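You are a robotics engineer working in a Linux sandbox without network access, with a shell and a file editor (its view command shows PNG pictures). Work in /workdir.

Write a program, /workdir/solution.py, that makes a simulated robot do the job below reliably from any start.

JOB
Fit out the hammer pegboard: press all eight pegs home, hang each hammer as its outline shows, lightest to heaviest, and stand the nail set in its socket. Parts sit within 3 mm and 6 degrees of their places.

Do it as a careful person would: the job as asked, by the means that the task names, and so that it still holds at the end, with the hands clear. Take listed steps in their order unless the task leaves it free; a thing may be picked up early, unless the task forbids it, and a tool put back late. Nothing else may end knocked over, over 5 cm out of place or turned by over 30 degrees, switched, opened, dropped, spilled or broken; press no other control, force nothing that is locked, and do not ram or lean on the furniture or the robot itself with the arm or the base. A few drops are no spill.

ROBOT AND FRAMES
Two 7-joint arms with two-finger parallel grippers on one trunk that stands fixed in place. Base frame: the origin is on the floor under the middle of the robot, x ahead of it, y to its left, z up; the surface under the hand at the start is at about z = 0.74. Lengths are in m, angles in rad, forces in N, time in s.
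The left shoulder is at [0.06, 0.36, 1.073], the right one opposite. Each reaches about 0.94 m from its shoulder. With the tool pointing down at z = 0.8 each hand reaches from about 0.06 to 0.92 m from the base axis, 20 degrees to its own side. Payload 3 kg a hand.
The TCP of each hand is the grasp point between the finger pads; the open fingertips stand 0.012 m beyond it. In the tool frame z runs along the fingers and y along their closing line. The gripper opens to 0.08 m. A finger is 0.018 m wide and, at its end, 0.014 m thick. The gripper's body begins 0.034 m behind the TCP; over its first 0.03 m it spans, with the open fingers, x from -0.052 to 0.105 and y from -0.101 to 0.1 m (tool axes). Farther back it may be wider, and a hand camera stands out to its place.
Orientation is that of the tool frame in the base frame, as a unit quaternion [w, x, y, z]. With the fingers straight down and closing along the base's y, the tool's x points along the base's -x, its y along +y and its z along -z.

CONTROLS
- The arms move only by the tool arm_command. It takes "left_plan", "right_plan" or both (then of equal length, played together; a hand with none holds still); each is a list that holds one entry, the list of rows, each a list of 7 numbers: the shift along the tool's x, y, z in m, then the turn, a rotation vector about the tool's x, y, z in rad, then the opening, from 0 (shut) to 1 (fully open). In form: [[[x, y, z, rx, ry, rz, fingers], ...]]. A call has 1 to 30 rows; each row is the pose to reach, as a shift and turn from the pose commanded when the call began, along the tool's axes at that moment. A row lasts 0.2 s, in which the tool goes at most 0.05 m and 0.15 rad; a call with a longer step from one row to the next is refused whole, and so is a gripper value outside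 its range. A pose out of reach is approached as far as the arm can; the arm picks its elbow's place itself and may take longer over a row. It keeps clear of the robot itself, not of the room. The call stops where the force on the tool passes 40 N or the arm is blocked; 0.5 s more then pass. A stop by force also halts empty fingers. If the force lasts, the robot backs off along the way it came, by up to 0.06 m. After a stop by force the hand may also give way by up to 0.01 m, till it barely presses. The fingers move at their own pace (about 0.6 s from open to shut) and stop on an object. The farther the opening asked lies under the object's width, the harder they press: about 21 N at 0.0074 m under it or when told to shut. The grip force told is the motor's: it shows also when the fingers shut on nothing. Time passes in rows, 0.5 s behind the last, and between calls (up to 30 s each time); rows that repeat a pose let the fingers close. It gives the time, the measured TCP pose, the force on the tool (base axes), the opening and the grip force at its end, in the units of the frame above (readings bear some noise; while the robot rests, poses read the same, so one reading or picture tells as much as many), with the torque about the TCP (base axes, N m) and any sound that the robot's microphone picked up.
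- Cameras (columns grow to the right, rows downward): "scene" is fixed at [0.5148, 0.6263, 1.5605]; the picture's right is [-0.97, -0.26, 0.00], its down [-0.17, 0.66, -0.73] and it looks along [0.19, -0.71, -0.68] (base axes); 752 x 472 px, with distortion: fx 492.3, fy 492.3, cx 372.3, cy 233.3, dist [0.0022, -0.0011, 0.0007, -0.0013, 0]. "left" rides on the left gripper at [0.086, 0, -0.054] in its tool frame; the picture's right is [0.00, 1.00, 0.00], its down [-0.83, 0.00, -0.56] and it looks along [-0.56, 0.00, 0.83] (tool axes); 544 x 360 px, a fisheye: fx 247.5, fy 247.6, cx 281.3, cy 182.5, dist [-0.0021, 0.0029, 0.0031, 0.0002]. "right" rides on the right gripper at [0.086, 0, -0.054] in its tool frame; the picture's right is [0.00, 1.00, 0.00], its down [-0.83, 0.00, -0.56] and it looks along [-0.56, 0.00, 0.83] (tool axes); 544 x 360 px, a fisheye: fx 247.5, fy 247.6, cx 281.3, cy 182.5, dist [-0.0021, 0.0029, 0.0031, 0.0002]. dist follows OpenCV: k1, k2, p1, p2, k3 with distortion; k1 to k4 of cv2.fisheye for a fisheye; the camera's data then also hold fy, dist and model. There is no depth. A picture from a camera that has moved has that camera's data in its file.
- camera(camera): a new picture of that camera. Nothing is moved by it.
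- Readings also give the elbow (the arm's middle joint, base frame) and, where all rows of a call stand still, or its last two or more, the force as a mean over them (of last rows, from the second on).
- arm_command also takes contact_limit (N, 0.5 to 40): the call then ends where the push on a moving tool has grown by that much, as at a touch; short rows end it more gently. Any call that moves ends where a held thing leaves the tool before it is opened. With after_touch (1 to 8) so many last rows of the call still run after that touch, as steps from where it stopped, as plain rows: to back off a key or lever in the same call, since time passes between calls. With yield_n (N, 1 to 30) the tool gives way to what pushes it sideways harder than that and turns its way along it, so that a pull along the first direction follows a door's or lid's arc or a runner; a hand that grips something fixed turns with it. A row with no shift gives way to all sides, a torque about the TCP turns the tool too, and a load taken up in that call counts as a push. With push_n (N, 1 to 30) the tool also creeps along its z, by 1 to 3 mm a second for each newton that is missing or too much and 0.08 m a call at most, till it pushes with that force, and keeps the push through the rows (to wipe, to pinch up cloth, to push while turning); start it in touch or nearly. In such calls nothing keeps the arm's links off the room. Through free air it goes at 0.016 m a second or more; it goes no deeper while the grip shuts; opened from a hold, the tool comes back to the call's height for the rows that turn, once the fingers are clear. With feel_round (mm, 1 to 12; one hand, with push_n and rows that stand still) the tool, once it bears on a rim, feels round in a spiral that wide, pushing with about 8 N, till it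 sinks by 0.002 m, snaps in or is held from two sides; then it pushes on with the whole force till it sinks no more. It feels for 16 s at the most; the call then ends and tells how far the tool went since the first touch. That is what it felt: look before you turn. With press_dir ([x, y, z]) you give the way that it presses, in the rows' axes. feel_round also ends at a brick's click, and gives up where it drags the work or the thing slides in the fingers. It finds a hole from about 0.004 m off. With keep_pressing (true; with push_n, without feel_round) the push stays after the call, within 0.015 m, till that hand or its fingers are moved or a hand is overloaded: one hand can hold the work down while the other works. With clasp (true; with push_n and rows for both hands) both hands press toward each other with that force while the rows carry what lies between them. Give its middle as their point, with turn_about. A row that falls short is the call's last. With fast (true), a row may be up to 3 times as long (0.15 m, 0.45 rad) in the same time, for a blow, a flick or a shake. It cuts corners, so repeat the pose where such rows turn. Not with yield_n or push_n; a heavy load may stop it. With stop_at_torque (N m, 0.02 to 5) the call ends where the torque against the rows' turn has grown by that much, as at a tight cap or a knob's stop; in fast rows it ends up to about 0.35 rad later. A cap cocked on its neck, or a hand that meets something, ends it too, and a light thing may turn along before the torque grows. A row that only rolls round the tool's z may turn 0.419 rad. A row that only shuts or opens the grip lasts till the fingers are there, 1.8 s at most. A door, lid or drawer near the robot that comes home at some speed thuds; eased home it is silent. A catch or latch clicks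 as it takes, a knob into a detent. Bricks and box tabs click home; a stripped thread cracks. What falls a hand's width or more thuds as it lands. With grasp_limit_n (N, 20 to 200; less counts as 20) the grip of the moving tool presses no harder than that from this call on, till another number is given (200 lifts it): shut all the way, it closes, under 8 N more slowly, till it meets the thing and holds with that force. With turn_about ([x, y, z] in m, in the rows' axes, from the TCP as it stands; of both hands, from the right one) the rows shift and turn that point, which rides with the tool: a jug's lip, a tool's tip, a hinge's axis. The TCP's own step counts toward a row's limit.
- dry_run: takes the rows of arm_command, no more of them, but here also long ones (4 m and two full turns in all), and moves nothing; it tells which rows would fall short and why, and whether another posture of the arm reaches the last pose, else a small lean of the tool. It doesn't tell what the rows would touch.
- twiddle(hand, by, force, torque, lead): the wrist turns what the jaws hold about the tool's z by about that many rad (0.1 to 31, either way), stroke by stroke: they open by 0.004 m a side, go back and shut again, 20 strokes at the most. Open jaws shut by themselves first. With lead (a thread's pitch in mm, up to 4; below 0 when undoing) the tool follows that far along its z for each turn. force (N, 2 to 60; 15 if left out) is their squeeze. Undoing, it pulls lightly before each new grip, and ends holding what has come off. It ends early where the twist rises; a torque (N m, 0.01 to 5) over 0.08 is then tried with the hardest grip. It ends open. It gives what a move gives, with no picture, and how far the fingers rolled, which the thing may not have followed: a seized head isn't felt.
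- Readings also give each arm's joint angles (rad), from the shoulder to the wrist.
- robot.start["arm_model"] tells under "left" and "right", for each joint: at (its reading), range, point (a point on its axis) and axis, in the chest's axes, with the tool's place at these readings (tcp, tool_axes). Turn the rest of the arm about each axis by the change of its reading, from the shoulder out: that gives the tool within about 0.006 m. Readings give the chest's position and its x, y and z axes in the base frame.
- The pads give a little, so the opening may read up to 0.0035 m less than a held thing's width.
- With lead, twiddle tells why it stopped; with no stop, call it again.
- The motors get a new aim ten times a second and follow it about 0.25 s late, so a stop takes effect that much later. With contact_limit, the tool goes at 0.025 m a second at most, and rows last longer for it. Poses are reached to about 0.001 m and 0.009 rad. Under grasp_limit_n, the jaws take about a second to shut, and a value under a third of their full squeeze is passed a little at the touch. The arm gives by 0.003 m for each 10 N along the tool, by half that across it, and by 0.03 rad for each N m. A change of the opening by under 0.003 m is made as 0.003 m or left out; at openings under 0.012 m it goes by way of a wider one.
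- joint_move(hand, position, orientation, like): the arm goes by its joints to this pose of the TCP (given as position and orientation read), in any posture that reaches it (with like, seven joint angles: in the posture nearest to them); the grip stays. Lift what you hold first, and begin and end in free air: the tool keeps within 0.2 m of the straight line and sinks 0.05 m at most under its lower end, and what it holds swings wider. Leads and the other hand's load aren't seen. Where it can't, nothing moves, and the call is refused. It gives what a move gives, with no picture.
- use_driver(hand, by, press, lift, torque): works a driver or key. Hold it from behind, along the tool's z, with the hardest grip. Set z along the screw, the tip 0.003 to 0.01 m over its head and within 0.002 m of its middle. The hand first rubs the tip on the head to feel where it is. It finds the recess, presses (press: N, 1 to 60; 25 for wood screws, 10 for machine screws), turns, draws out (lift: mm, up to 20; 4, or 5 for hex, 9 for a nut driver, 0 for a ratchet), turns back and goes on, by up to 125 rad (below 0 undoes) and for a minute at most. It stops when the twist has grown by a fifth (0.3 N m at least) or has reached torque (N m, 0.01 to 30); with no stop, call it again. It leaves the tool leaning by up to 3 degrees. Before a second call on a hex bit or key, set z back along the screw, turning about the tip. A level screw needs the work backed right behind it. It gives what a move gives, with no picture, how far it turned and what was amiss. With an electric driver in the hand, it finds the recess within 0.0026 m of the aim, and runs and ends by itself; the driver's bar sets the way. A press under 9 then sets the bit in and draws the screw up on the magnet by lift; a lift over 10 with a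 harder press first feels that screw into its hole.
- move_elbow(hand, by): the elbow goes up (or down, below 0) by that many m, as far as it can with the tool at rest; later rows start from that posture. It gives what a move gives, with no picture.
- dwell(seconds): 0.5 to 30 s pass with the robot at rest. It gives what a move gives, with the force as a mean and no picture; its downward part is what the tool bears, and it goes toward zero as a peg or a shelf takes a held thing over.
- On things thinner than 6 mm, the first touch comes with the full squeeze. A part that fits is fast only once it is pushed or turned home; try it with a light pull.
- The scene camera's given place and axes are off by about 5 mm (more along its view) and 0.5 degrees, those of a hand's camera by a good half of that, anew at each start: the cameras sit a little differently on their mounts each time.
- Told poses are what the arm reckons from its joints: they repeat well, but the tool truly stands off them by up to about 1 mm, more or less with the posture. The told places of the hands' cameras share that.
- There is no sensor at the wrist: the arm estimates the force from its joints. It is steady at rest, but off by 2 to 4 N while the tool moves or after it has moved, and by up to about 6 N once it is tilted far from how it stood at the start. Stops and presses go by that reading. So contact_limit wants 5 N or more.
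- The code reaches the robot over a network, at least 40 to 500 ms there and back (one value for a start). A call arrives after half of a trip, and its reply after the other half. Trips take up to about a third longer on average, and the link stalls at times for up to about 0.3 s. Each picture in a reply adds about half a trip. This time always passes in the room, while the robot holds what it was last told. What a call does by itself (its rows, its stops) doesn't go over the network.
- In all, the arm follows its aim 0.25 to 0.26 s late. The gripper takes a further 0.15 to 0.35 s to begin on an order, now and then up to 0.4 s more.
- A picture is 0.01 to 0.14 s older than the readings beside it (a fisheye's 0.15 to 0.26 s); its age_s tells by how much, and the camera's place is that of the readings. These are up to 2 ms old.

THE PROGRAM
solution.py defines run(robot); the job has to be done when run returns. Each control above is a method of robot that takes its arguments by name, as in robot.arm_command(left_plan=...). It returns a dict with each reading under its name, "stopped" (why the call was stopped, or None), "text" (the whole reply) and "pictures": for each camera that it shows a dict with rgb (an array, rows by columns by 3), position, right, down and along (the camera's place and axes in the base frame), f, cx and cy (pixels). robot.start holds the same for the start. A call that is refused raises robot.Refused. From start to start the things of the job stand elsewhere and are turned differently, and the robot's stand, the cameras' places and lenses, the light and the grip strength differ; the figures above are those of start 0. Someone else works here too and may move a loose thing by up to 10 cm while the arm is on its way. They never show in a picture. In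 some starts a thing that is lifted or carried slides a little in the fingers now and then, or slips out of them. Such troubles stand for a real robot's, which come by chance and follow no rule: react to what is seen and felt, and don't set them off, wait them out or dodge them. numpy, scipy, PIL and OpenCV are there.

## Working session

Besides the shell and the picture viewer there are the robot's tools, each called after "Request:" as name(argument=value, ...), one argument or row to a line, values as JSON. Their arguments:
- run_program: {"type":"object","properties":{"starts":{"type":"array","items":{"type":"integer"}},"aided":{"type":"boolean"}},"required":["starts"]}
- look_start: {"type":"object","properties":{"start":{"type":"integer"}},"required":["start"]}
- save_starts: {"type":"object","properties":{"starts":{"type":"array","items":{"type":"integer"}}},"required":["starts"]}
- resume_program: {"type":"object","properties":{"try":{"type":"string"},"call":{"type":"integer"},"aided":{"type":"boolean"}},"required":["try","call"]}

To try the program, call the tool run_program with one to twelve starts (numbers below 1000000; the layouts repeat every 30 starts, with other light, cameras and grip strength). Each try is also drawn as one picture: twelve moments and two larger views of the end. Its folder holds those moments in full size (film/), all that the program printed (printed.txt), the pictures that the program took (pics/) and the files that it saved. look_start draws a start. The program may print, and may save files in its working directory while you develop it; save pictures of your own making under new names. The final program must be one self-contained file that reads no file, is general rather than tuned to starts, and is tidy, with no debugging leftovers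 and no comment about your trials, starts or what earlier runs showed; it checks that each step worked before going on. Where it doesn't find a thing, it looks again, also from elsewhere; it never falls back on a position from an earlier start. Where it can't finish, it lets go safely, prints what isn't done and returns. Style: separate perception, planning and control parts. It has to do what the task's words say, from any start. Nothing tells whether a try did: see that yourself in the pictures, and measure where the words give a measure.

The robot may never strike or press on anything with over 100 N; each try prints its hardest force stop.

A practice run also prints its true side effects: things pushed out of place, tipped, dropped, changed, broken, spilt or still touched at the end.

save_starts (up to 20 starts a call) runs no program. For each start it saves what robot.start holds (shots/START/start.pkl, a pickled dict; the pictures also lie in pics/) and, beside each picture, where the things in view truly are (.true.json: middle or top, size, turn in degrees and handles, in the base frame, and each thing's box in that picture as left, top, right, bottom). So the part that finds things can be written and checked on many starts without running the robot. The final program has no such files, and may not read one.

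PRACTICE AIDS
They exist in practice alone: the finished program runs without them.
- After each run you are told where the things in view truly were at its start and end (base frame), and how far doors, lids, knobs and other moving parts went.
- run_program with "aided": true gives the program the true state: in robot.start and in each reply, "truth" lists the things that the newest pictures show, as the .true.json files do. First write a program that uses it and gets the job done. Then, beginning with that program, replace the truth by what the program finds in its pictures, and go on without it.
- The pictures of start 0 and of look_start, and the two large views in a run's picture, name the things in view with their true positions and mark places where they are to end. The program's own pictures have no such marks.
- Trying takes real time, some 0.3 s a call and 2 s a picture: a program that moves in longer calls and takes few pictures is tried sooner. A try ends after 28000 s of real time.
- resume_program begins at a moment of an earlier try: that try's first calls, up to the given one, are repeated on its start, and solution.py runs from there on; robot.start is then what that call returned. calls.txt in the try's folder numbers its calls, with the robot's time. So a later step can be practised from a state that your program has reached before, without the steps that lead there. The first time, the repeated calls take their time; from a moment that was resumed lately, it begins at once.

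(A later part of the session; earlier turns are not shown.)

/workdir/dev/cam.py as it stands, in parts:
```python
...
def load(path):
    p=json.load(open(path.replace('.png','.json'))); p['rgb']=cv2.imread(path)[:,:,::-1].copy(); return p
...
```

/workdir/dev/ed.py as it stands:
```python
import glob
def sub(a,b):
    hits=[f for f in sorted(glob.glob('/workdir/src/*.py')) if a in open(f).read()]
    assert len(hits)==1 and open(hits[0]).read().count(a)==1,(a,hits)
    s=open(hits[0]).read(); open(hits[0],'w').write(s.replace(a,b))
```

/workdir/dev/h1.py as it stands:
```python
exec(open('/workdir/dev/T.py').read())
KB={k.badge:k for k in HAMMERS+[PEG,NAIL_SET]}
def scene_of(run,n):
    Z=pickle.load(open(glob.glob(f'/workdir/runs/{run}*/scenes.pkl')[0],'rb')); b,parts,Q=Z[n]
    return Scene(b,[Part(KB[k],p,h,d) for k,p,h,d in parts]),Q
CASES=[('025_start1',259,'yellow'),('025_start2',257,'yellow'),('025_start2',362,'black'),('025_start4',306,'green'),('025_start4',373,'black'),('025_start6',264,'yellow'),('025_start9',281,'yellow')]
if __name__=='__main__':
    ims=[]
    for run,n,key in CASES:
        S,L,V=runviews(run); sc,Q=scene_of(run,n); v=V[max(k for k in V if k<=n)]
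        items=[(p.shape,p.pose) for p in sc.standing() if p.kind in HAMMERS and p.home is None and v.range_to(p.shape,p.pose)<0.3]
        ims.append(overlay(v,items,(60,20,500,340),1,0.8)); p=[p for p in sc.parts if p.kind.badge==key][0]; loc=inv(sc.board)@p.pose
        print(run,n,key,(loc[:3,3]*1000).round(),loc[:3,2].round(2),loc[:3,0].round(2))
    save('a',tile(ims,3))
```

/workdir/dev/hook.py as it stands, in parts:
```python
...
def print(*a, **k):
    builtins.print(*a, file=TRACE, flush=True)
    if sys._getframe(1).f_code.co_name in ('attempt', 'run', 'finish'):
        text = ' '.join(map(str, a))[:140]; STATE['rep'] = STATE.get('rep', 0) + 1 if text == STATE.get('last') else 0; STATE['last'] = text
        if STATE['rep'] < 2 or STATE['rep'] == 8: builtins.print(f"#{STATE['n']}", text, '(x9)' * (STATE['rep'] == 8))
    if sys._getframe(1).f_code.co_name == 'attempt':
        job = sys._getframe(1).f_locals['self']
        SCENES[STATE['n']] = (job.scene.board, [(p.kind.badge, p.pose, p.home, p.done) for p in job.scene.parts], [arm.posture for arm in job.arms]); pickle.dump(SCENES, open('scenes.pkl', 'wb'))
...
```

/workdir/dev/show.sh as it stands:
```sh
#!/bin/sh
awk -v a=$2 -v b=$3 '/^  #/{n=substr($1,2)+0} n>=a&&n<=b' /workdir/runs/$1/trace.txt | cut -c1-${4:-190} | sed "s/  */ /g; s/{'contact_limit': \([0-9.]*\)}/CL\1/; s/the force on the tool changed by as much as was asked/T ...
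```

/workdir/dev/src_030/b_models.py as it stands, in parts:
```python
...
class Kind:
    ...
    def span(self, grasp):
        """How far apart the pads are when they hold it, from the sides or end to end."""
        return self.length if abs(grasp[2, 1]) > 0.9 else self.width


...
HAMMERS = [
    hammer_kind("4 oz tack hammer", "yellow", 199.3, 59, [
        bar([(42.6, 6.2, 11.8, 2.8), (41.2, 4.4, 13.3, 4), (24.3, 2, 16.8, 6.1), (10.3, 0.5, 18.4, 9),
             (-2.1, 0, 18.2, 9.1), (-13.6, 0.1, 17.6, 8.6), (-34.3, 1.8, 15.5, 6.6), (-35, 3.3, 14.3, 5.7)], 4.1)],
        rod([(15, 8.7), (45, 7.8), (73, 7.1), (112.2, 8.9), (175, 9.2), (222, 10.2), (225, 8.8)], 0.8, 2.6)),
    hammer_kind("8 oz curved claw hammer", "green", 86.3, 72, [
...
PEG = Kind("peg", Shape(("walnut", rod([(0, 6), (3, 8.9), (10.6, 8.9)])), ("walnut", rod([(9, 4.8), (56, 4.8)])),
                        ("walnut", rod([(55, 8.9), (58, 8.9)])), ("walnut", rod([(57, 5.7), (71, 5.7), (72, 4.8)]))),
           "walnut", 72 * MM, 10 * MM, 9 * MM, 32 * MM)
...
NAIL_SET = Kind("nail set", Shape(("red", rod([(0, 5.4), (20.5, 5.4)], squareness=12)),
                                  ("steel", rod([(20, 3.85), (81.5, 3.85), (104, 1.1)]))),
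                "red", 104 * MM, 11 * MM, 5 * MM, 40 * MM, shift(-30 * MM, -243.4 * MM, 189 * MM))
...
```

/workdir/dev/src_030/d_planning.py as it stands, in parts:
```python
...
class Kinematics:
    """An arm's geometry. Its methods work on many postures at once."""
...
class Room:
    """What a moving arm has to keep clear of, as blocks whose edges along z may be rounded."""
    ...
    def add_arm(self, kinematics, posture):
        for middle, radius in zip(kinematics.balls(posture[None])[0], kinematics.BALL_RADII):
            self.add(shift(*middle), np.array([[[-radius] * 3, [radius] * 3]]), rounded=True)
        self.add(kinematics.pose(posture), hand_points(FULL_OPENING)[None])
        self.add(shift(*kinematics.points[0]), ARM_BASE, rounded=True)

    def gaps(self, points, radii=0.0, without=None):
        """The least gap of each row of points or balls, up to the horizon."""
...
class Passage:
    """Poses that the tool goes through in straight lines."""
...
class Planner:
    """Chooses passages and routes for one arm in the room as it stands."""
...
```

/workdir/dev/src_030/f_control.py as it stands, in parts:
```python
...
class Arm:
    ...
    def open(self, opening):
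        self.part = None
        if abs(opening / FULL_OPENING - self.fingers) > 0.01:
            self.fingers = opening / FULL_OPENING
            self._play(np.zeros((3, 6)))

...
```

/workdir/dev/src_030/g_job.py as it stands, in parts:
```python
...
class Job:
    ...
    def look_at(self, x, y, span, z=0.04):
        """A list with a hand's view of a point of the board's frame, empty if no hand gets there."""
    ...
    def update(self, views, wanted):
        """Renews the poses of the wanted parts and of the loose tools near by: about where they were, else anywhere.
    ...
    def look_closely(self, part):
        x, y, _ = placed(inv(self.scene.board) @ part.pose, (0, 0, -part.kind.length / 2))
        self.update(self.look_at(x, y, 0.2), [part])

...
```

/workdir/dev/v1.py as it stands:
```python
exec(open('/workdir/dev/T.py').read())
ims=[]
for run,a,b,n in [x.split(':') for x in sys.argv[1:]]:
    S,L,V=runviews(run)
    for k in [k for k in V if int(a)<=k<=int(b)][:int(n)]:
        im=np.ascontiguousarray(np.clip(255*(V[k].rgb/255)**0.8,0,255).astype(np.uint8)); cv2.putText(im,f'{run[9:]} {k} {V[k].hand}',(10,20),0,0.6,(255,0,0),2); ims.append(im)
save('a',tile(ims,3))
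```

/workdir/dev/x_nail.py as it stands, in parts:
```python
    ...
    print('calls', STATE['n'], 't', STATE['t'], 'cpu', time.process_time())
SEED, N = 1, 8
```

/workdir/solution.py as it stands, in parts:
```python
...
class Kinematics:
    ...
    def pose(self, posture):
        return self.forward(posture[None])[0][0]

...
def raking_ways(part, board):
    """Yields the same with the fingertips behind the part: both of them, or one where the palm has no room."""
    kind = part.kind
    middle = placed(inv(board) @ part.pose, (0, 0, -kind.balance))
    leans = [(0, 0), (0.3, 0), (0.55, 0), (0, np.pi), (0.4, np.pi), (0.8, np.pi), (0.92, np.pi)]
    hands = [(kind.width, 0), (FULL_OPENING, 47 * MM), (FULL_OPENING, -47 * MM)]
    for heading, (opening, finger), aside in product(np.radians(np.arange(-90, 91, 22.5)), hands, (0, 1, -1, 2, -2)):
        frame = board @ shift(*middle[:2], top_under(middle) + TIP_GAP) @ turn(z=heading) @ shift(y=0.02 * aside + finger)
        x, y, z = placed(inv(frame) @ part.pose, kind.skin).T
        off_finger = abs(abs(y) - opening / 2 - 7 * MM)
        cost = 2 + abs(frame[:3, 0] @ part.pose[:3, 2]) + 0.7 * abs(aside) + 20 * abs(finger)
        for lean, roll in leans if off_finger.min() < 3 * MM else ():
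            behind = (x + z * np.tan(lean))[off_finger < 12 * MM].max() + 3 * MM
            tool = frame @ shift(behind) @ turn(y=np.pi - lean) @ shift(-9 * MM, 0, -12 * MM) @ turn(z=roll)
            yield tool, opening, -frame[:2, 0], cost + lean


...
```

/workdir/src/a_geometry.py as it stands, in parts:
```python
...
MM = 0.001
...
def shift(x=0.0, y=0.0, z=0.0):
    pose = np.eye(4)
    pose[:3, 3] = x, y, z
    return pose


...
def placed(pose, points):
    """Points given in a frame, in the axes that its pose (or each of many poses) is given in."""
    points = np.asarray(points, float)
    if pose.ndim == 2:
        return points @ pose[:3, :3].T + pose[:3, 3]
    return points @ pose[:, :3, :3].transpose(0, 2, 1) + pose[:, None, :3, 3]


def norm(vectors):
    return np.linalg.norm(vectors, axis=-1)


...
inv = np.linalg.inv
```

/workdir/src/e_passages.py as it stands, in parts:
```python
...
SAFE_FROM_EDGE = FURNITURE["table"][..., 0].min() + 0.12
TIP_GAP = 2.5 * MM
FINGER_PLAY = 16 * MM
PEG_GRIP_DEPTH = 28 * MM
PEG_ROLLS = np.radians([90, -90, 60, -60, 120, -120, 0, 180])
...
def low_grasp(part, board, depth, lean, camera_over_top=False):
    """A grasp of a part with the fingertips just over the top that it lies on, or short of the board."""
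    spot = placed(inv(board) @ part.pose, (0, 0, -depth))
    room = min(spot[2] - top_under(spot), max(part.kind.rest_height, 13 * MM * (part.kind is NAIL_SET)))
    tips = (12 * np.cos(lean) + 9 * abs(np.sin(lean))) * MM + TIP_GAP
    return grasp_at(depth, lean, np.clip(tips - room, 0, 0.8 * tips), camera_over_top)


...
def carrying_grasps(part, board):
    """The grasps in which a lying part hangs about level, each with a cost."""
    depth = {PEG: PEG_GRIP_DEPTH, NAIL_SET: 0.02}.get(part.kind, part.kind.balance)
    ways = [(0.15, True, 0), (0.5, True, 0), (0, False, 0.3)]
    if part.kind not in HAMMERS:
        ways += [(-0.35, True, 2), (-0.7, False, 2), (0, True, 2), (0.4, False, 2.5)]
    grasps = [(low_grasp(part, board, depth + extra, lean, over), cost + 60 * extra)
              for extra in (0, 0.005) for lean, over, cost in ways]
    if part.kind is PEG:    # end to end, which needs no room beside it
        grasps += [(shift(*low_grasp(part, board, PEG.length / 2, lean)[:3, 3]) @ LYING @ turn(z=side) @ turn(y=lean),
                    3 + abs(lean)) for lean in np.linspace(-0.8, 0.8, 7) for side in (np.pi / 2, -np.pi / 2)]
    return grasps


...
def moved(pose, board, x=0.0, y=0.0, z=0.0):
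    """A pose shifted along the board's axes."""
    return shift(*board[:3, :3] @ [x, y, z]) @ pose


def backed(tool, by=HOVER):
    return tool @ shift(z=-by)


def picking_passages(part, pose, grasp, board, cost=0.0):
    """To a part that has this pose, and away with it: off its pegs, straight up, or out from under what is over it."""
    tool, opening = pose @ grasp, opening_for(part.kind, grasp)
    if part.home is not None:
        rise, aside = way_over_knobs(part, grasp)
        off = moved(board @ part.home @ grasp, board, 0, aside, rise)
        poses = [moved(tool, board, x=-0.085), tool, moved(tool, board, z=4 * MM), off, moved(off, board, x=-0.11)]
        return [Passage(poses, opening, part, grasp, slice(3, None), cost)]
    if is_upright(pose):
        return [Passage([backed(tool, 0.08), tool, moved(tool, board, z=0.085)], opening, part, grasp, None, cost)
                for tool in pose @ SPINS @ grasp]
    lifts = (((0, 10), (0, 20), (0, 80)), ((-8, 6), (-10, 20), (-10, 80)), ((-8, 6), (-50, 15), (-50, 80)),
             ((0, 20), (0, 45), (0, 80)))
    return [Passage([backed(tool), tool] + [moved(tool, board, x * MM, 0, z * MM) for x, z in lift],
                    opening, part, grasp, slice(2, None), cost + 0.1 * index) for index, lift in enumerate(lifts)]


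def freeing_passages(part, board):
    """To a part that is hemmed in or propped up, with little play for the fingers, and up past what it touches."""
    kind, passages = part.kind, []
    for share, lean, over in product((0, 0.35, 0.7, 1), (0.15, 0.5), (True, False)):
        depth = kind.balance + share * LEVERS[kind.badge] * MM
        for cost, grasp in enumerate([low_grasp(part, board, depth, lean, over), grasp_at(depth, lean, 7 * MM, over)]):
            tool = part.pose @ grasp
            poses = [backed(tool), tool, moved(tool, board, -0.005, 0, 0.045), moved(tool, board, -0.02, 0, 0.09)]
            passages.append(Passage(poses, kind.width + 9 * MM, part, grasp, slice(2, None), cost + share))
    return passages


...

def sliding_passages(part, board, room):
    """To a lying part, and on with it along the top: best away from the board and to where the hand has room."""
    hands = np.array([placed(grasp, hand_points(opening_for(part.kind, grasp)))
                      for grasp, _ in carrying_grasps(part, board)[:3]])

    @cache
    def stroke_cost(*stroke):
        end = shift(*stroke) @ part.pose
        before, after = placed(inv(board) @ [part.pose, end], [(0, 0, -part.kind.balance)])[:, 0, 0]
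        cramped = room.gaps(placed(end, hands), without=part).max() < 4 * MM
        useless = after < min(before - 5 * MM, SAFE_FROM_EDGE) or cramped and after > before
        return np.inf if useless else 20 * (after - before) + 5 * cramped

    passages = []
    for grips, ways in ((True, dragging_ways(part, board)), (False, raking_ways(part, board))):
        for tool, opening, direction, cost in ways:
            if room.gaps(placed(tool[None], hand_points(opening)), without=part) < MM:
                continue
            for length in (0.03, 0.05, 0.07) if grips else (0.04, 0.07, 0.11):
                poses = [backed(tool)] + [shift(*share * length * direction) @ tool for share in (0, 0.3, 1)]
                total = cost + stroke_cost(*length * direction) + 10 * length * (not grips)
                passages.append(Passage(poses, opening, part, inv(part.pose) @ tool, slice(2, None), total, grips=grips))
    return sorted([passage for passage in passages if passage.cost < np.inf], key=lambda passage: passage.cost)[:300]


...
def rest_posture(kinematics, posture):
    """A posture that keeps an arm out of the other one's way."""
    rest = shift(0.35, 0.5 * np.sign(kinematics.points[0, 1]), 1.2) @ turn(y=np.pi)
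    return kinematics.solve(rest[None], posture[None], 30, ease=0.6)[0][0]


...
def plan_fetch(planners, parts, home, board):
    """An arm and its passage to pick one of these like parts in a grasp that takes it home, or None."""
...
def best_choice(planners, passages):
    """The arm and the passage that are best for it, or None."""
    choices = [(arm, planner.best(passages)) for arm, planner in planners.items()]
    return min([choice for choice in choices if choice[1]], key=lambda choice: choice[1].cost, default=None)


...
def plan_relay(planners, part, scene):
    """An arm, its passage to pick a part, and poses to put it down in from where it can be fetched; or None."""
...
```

```bash
cd /workdir; export OMP_NUM_THREADS=1; python3 dev/v1.py 031_start24:432:436:2 031_start27:372:402:4 031_start28:484:560:9 
```

```text
(no output)
```

View /workdir/view/a.png

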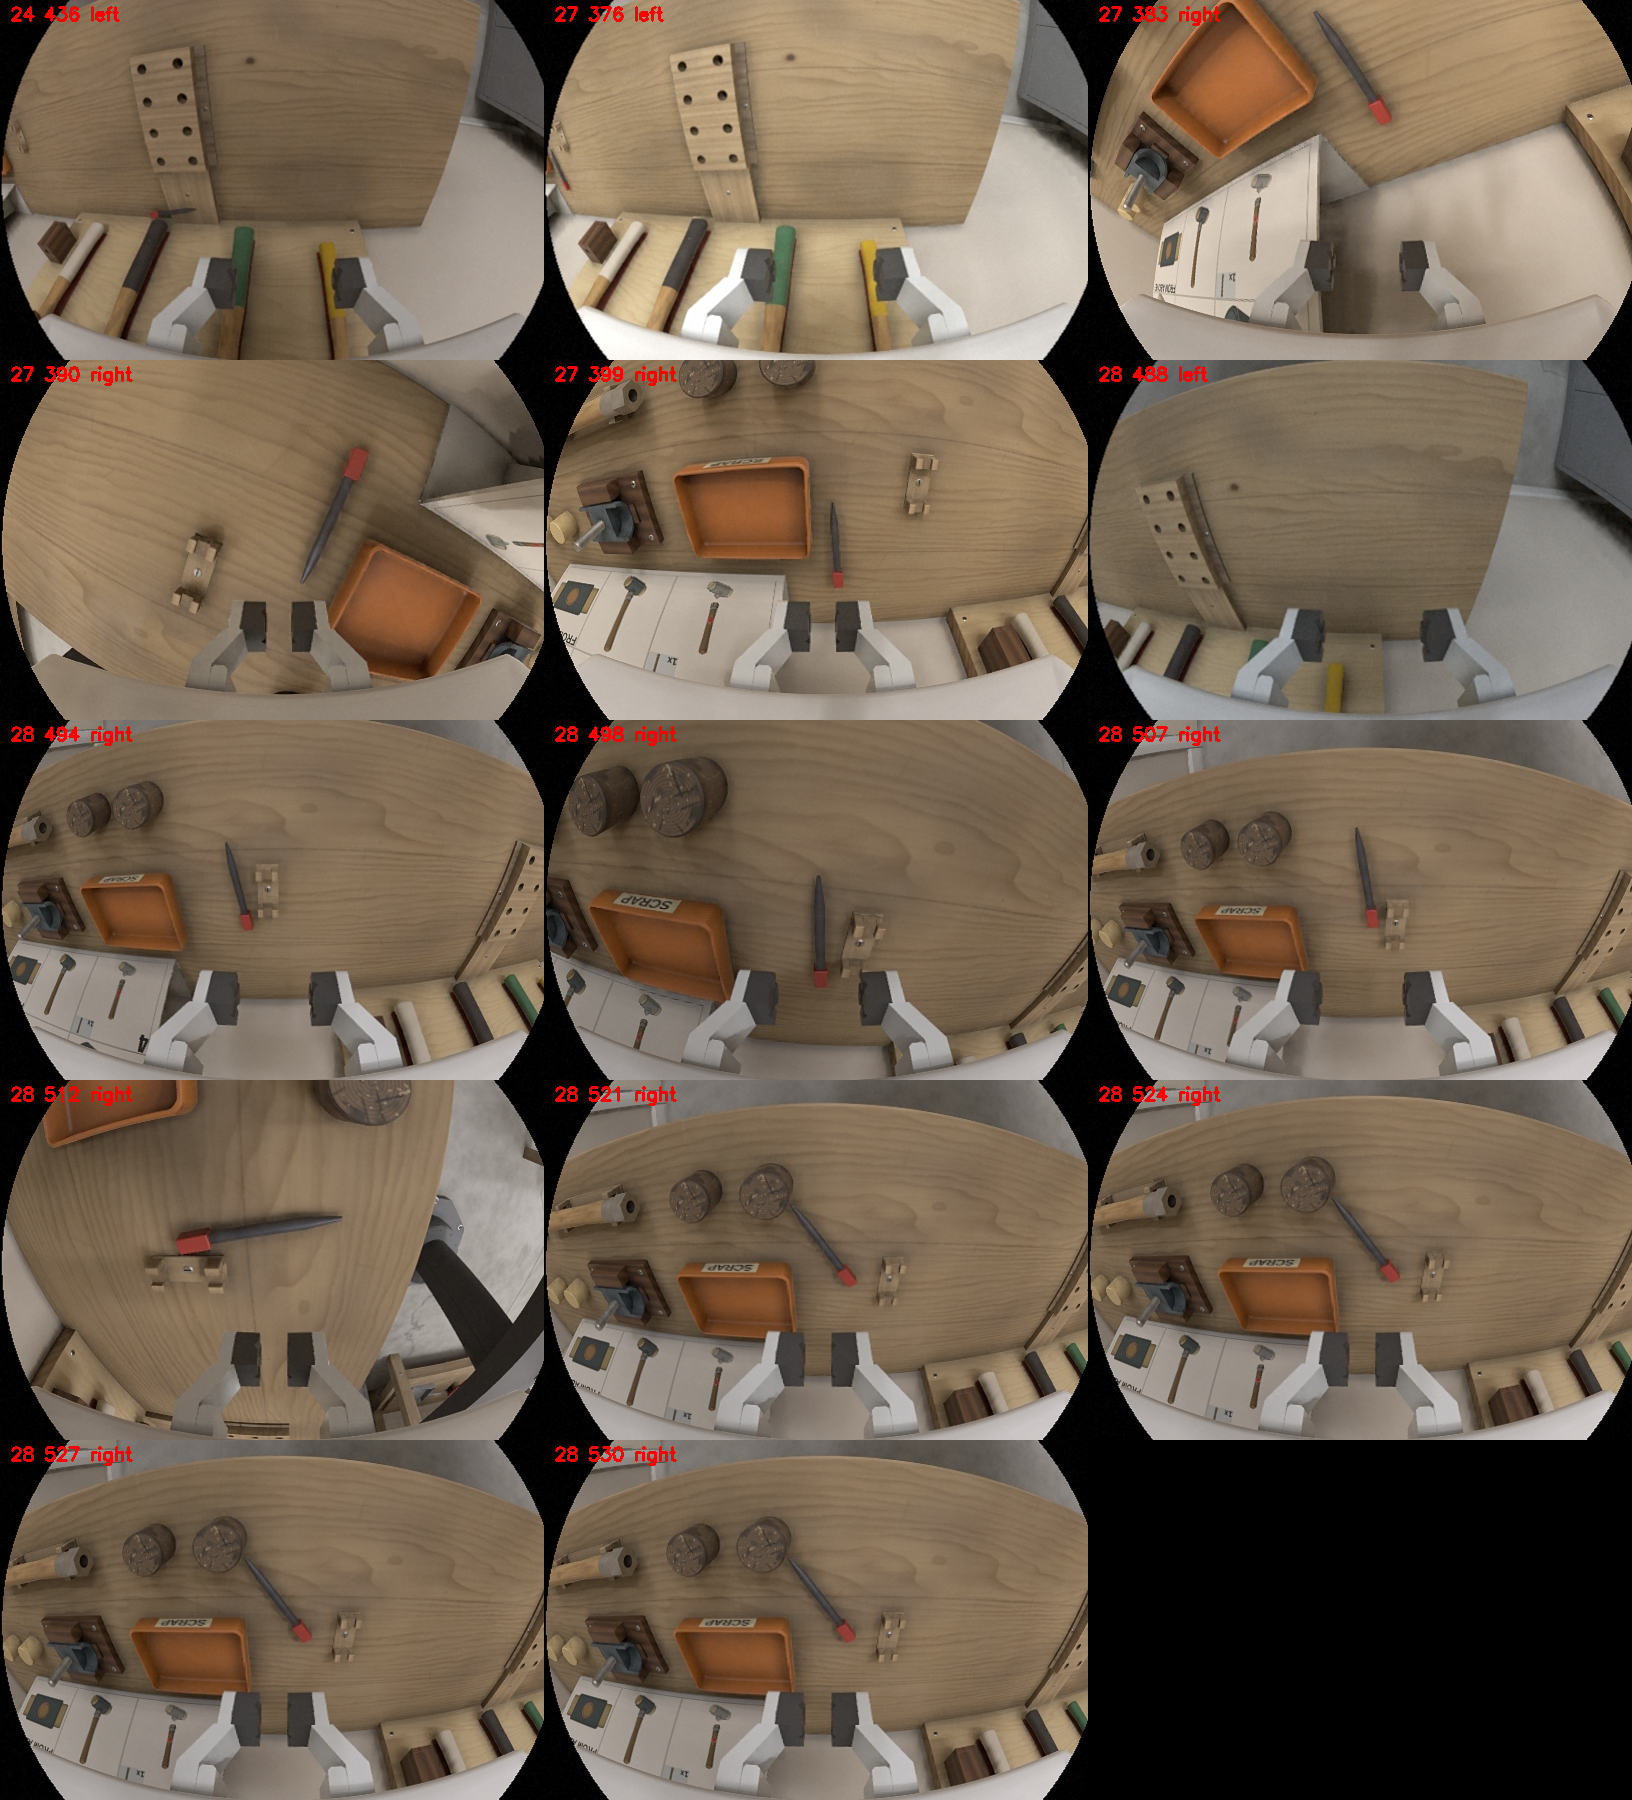

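```bash
cd /workdir; export OMP_NUM_THREADS=1; python3 - <<'EOF'
exec(open('/workdir/dev/ed.py').read())
sub('''    lifts = (((0, 10), (0, 20), (0, 80)), ((-8, 6), (-10, 20), (-10, 80)), ((-8, 6), (-50, 15), (-50, 80)),
             ((0, 20), (0, 45), (0, 80)))
    return [Passage([backed(tool), tool] + [moved(tool, board, x * MM, 0, z * MM) for x, z in lift],
                    opening, part, grasp, slice(2, None), cost + 0.1 * index) for index, lift in enumerate(lifts)]
''','''    lifts = (((0, 10), (0, 20), (0, 80)), ((-8, 6), (-10, 20), (-10, 80)), ((-8, 6), (-50, 15), (-50, 80)),
             ((0, 20 if part.kind in HAMMERS else 42), (0, 50), (0, 80)))
    openings = (opening, 0), (min(part.kind.span(grasp) + LEAST_PLAY, opening), 1.5)
    return [Passage([backed(tool), tool] + [moved(tool, board, x * MM, 0, z * MM) for x, z in lift],
                    opening, part, grasp, slice(2, None), cost + extra + 0.1 * index)
            for opening, extra in openings for index, lift in enumerate(lifts)]
''')
sub('FINGER_PLAY = 16 * MM\n','FINGER_PLAY, LEAST_PLAY = 16 * MM, 9 * MM\n')
sub('kind.width + 9 * MM, part, grasp, slice(2, None), cost + share','kind.width + LEAST_PLAY, part, grasp, slice(2, None), cost + share')
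sub('''    depth = {PEG: PEG_GRIP_DEPTH, NAIL_SET: 0.02}.get(part.kind, part.kind.balance)
''','''    depth = {PEG: PEG_GRIP_DEPTH, NAIL_SET: 0.02}.get(part.kind, part.kind.balance)
    extras = (0, 0.005, -0.009, 0.025, 0.045) if part.kind is NAIL_SET else (0, 0.005)
''')
sub('''    grasps = [(low_grasp(part, board, depth + extra, lean, over), cost + 60 * extra)
              for extra in (0, 0.005) for lean, over, cost in ways]
''','''    grasps = [(low_grasp(part, board, depth + extra, lean, over), cost + 60 * abs(extra))
              for extra in extras for lean, over, cost in ways]
''')
sub('''def sliding_passages(part, board, room):
    """To a lying part, and on with it along the top: best away from the board and to where the hand has room."""
''','''def sliding_passages(part, board, room):
    """To a lying part, and on with it along the top: toward the bench's middle, or to where the hand has room."""
''')
sub('''        end = shift(*stroke) @ part.pose
        before, after = placed(inv(board) @ [part.pose, end], [(0, 0, -part.kind.balance)])[:, 0, 0]
        cramped = room.gaps(placed(end, hands), without=part).max() < 4 * MM
        useless = after < min(before - 5 * MM, SAFE_FROM_EDGE) or cramped and after > before
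        return np.inf if useless else 20 * (after - before) + 5 * cramped
''','''        end = shift(*stroke) @ part.pose
        spots = placed(inv(board) @ [part.pose, end], [(0, 0, -part.kind.balance)])[:, 0, :2]
        before, after = norm(spots - np.clip(spots, *BENCH_MIDDLE))
        cramped = room.gaps(placed(end, hands), without=part).max() < 4 * MM
        useless = spots[1, 0] < min(spots[0, 0] - 5 * MM, SAFE_FROM_EDGE) or cramped and after > before
        return np.inf if useless else 30 * (after - before) + 5 * cramped
''')
sub('TIP_GAP = 2.5 * MM\n','BENCH_MIDDLE = (-0.2, -0.27), (-0.17, 0.27)\nTIP_GAP = 2.5 * MM\n')
sub('self.update(self.look_at(x, y, 0.2), [part])','self.update(self.look_at(min(x, -0.08), y, 0.2), [part])')
EOF
cat > dev/c6.py <<'EOF'
# plans for saved scenes:  RUN:CALL ...
exec(open('/workdir/dev/h1.py').read().split('CASES=')[0])
for a in sys.argv[1:]:
    run,n,*key=a.split(':'); Z=pickle.load(open(glob.glob(f'/workdir/runs/{run}*/scenes.pkl')[0],'rb')); n=min(Z,key=lambda k:abs(k-int(n)))
    sc,Q=scene_of(run,n); S,L=pickle.load(open(glob.glob(f'/workdir/runs/{run}*/log.pkl')[0],'rb')); b=sc.board
    K={h:Kinematics(S['arm_model'][h],S['chest position']) for h in('left','right')}; PK={h:rest_posture(K[h],np.array(S[h+'_joint angles'])) for h in K}
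    part=[p for p in sc.parts if p.kind.badge==(key or ['red'])[0]][0]; P={}
    for h in K:
        r=Room(sc); g='left' if h=='right' else 'right'; r.add_arm(K[g],PK[g]); P[h]=Planner(K[h],PK[h],r)
    loc=inv(b)@part.pose; t=time.time(); print(run,n,'top',(loc[:3,3]*1000).round(),'tip',(placed(loc,(0,0,-part.kind.length))*1000).round())
    f=plan_fetch(P,[part],part.kind.home,b); r=None if f else plan_relay(P,part,sc); t1=time.time()
    d=None if f or r else best_choice(P,sliding_passages(part,b,Room(sc)))
    show=lambda c: c and f'{c[0]} cost {c[1].cost:.1f} o{c[1].opening*1000:.0f} grasp {(c[1].grasp[:3,3]*1000).round()} stroke {((c[1].poses[-1]-c[1].poses[1])[:3,3]*1000).round()} grips {c[1].grips}'
    print('   fetch',show(f),'relay',show(r),'slide',show(d),f'{t1-t:.0f}s {time.time()-t1:.0f}s')
EOF
python3 dev/c6.py 031_start27:383 031_start27:402 031_start28:524 031_start28:418 031_start24:436 030_start57107:467 030_start53023:391
```

```text
031_start27 383 top [ -58. -445.    5.] tip [-162. -444.    5.]
   fetch None relay None slide right cost 9.9 o11 grasp [-12.  -9. -60.] stroke [ 0. 40.  0.] grips False 6s 2s
031_start27 402 top [ -59. -444.    5.] tip [-162. -452.    5.]
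   fetch None relay None slide None 6s 1s
031_start28 524 top [-189. -412.    5.] tip [-275. -470.    5.]
   fetch right cost 1.0 o35 grasp [-11.   0. -11.] stroke [ 0.  0. 80.] grips True relay None slide None 0s 0s
031_start28 418 top [-143. -395.    5.] tip [-246. -387.    5.]
   fetch None relay None slide right cost 6.4 o11 grasp [-9.  6. 18.] stroke [-28. -28.   0.] grips False 7s 6s
031_start24 436 top [-12. -82.   5.] tip [-33.  19.   5.]
   fetch None relay None slide None 4s 1s
030_start57107 467 top [ -69. -253.    5.] tip [ -24. -159.    5.]
   fetch None relay None slide right cost 3.7 o80 grasp [-12.  15.  26.] stroke [-102.   42.    0.] grips False 5s 2s
030_start53023 391 top [-117. -388.    5.] tip [-210. -341.    5.]
   fetch right cost 1.1 o35 grasp [-11.   0. -11.] stroke [ 0.  0. 80.] grips True relay None slide None 0s 0s
```

```bash
cd /workdir; dev/show.sh 031_start27 383 402 170 | grep -v joint; echo; for s in 25 26 28 29; do awk '/^DO (rake|drag)/{p=1; print FILENAME, $0; c=0} p&&/^  #.*CL|^  #.*contact/{l=$0} p&&/^update red/{c++; if(c==2){print "   ", substr(l,1,150); print "   ", substr($0,1,60); p=0}} /^nail set/{if(p)print "   ",$0; p=0}' runs/031_start$s/trace.txt | sed "s/  */ /g; s/{'contact_limit': \([0-9.]*\)}/CL\1/; s/the force on the tool changed by as much as was asked/TOUCH/; s/runs.031_//; s/.trace.txt//" | paste -s -d' ' | sed 's/start/\nstart/g'; done
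```

```text
 #384 t=717 arm_c r [ 785. -462.4 879.1] F[1.2, -2.4, -0.7] o11.4 
 #385 t=719 arm_c r [ 735.5 -461.6 878.4] F[2.5, -3.3, -2.1] o11.4 
seen ['re 0.94/1.00']
update red [ 0. 0. 0.2 -0. -0. 0. ] err [-0.4 0.6 0. ] truth [ 760. -460. 745.] yaw -90.0 tilt 89
gap 1.9
 #391 t=726 arm_c r [ 722.9 -436.6 789.7] F[0.0, -3.4, 1.4] o11.4 CL15 
 #392 t=731 arm_c r [ 734.7 -432.4 757.6] F[-0.1, -3.9, 0.7] o11.4 CL9.0 
 #393 t=734 arm_c r [ 698.1 -446.4 756.8] F[1.1, -3.5, -0.6] o11.4 CL9.0 
 #394 t=737 arm_c r [ 672.7 -457.5 821.7] F[0.0, -3.8, 2.1] o11.4 
search_resting red s=0.99 v=1.00 w=0.99 err [-0.2 -0.4 0. ] truth [ 759. -462. 745.] yaw -85.0 tilt 89 (0.7s)
seen ['re 0.35/1.00']
update red [-0.5 16.9 35.7 -5.3 -0.1 -0.1] err [-0.2 -0.4 0. ] truth [ 759. -462. 745.] yaw -85.0 tilt 89
plan_fetch None (0.4s)
plan_relay None (1.5s)
best_choice None (2.2s)
best_choice None (0.7s)
best_choice None (0.0s)
seen ['re 0.99/1.00']
update red [ 0. -0.4 -0.5 0.3 0. 0. ] err [-0.7 -0.6 0. ] truth [ 759. -462. 745.] yaw -85.0 tilt 89
nail set: no grasp takes it home
plan_fetch None (0.4s)
plan_relay None (1.8s)
best_choice None (2.5s)
best_choice None (0.8s)
best_choice None (0.0s)


start25 DO rake  #484 t=990 arm_c r [ 728.2 -160. 755.9] F[-0.4, -0.3, -1.0] o79.5 CL9.0   update red [-0.4 1.4 -0.5 -6.3 0.1 0.1] err [ 0.1 -0.7 0 
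start25 DO drag  #499 t=1037 arm_c r [ 675.3 -172.7 754.3] F[0.3, 0.2, -1.2] o10.4 CL9.0   update red [-0.2 0.3 1.1 0.2 0.1 0.1] err [-0.3 -0.7 0

start26 DO drag  #420 t=842 arm_c r [ 726.6 -434.8 759.2] F[1.2, 1.6, 0.7] o34.7 CL9.0   update red LOST  
start26 DO rake  #449 t=908 arm_c r [ 677.1 -482.4 754.7] F[0.4, 0.5, 1.3] o10.5 CL9.0   update red [ 0.2 -2.4 -2.1 -3.5 0. -0.2] err [-2.2 0.2 0 
start26 DO drag  #462 t=944 arm_c r [ 676.3 -469.2 754.5] F[-1.4, 0.0, 0.6] o6.5 CL9.0   update red [-0. -0.7 0. 0.1 -0. 0.2] err [-1.3 -0.6 0 
start26 DO rake  #634 t=1259 arm_c r [ 758.2 -457.7 756.9] F[0.7, 1.1, 0.7] o10.9 CL9.0   update red [ 0.4 0.9 -3.9 -6.6 0.2 0. ] err [-2. -0.8 0 
start26 DO rake  nail set: things lie otherwise than they did 
start26 DO rake  #686 t=1358 arm_c r [ 822.2 -396.3 757.3] F[3.1, 1.0, 0.8] o79.7 CL9.0   update red [ 0.3 28.6 1. -28.8 -0. 0.1] err [-2.4 - 
start26 DO rake  nail set: things lie otherwise than they did 
start26 DO rake  #706 t=1410 arm_c r [ 747.2 -374.1 757.4] F[1.7, 1.1, 3.1] o11.2 CL9.0   update red [ 0.4 -3.1 0.7 10.5 -0.1 -0.2] err [-1.6 0. 0 
start26 DO rake  #807 t=1608 arm_c r [ 721.5 -347. 758.1] F[3.2, 0.9, 4.0] o10.9 CL9.0   update red [ 0.8 3. -20.7 -12.6 0.1 0. ] err [-1.1 -

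start28 DO drag  #379 t=734 arm_c r [ 845.2 -191.9 958.7] F[-1.1, 0.5, -5.3] o19.8 CL5   update red [ 0. 0.1 -2.6 -0.8 -0. -0. ] err [-2. -0.5 0 
start28 DO rake  #428 t=829 arm_c r [ 719.6 -434.3 754. ] F[-0.8, 0.9, 0.1] o10.6 CL9.0   update red [-0.5 0.4 -1.7 35. -0.1 -0.1] err [-3.8 -1.4 0 
start28 DO rake  #462 t=898 arm_c r [ 713.9 -338.1 754.7] F[-0.4, -1.0, 0.0] o11.2 CL9.0   update red [ 0.2 0.8 0.4 -33.9 -0. -0. ] err [-3.5 - 
start28 DO drag  #502 t=979 arm_c r [ 594.7 -422.2 755.1] F[0.0, 1.2, 0.2] o6.1 CL9.0   update red [ 0.6 0.1 0.1 -0.2 0. -0.1] err [-3.2 -1.1 0 
start28 DO rake  #515 t=1013 arm_c r [ 625.8 -440.3 754.8] F[0.2, 0.8, 0.0] o11.2 CL9.0   update red [ 0.2 22.8 1.5 -25. -0.2 0.2] err [-3.7 -

start29 DO drag  nail set: things lie otherwise than they did 
start29 DO drag  #412 t=840 arm_c r [ 667.6 -349.1 754.7] F[1.6, -0.2, -0.3] o6.6 CL9.0   update red [ 0.5 1. -0.1 0.4 0.2 -0. ] err [-0.2 -0.8 0 
start29 DO drag  nail set: things lie otherwise than they did 
start29 DO drag  #479 t=980 arm_c r [ 663.1 -423. 754. ] F[-0.3, 0.6, 0.7] o6.6 CL9.0   update red [-0.3 -0.8 -0.1 0.2 0.1 -0.1] err [-1.6 0. 0 
start29 DO rake  nail set: things lie otherwise than they did 
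start29 DO rake  #583 t=1191 arm_c r [ 720.1 -432. 754.4] F[1.8, -0.1, -0.3] o11.4 CL9.0   update red [-0.1 0.7 0.8 34. -0. 0. ] err [-1.6 -0.1 0 
start29 DO rake  #611 t=1250 arm_c r [ 663.3 -383.8 754.5] F[1.7, 1.4, 0.2] o79.5 CL9.0   update red [ 0.1 -4.3 10.4 28.8 0. 0.2] err [-1.7 0.4 0 
start29 DO rake  #653 t=1342 arm_c r [ 710. -321.8 757.9] F[0.3, -0.6, 0.9] o11.4 CL9.0   update red [ 0.4 -1.3 -2.5 3. -0.1 0.1] err [-1.7 1.3 0
```

```bash
cd /workdir; export OMP_NUM_THREADS=1; python3 - <<'EOF'
exec(open('/workdir/dev/ed.py').read())
sub('extras = (0, 0.005, -0.009, 0.025, 0.045) if','extras = (0, 0.005, -0.009, -0.016, 0.025, 0.045) if')
sub('cost = 2 + abs(frame[:3, 0] @ part.pose[:3, 2]) + 0.7','cost = 2 + 3 * (frame[:3, 0] @ part.pose[:3, 2]) ** 2 + 0.7')
EOF
python3 dev/c6.py 031_start28:418; time python3 dev/c5.py cradle 40; sed -i 's/^SEED, N = 1, 8/SEED, N = 2, 8/' dev/x_nail.py; cat src/[a-z]_*.py dev/hook.py dev/x_nail.py > solution.py; python3 -m py_compile solution.py
```

```text
031_start28 418 top [-143. -395.    5.] tip [-246. -387.    5.]
   fetch None relay right cost 2.0 o35 grasp [-11.   0.  -4.] stroke [ 0.  0. 80.] grips True slide None 9s 0s
Counter({'fetch': 21, 'relay': 15, 'drag fetch': 1, 'NONE': 1, 'rake relay': 1, 'rake fetch': 1})
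19 (-181,-385,17) 150/14:
ok 0.975 max time 38
real	2m29.652s
user	4m43.714s
sys	0m0.530s
```

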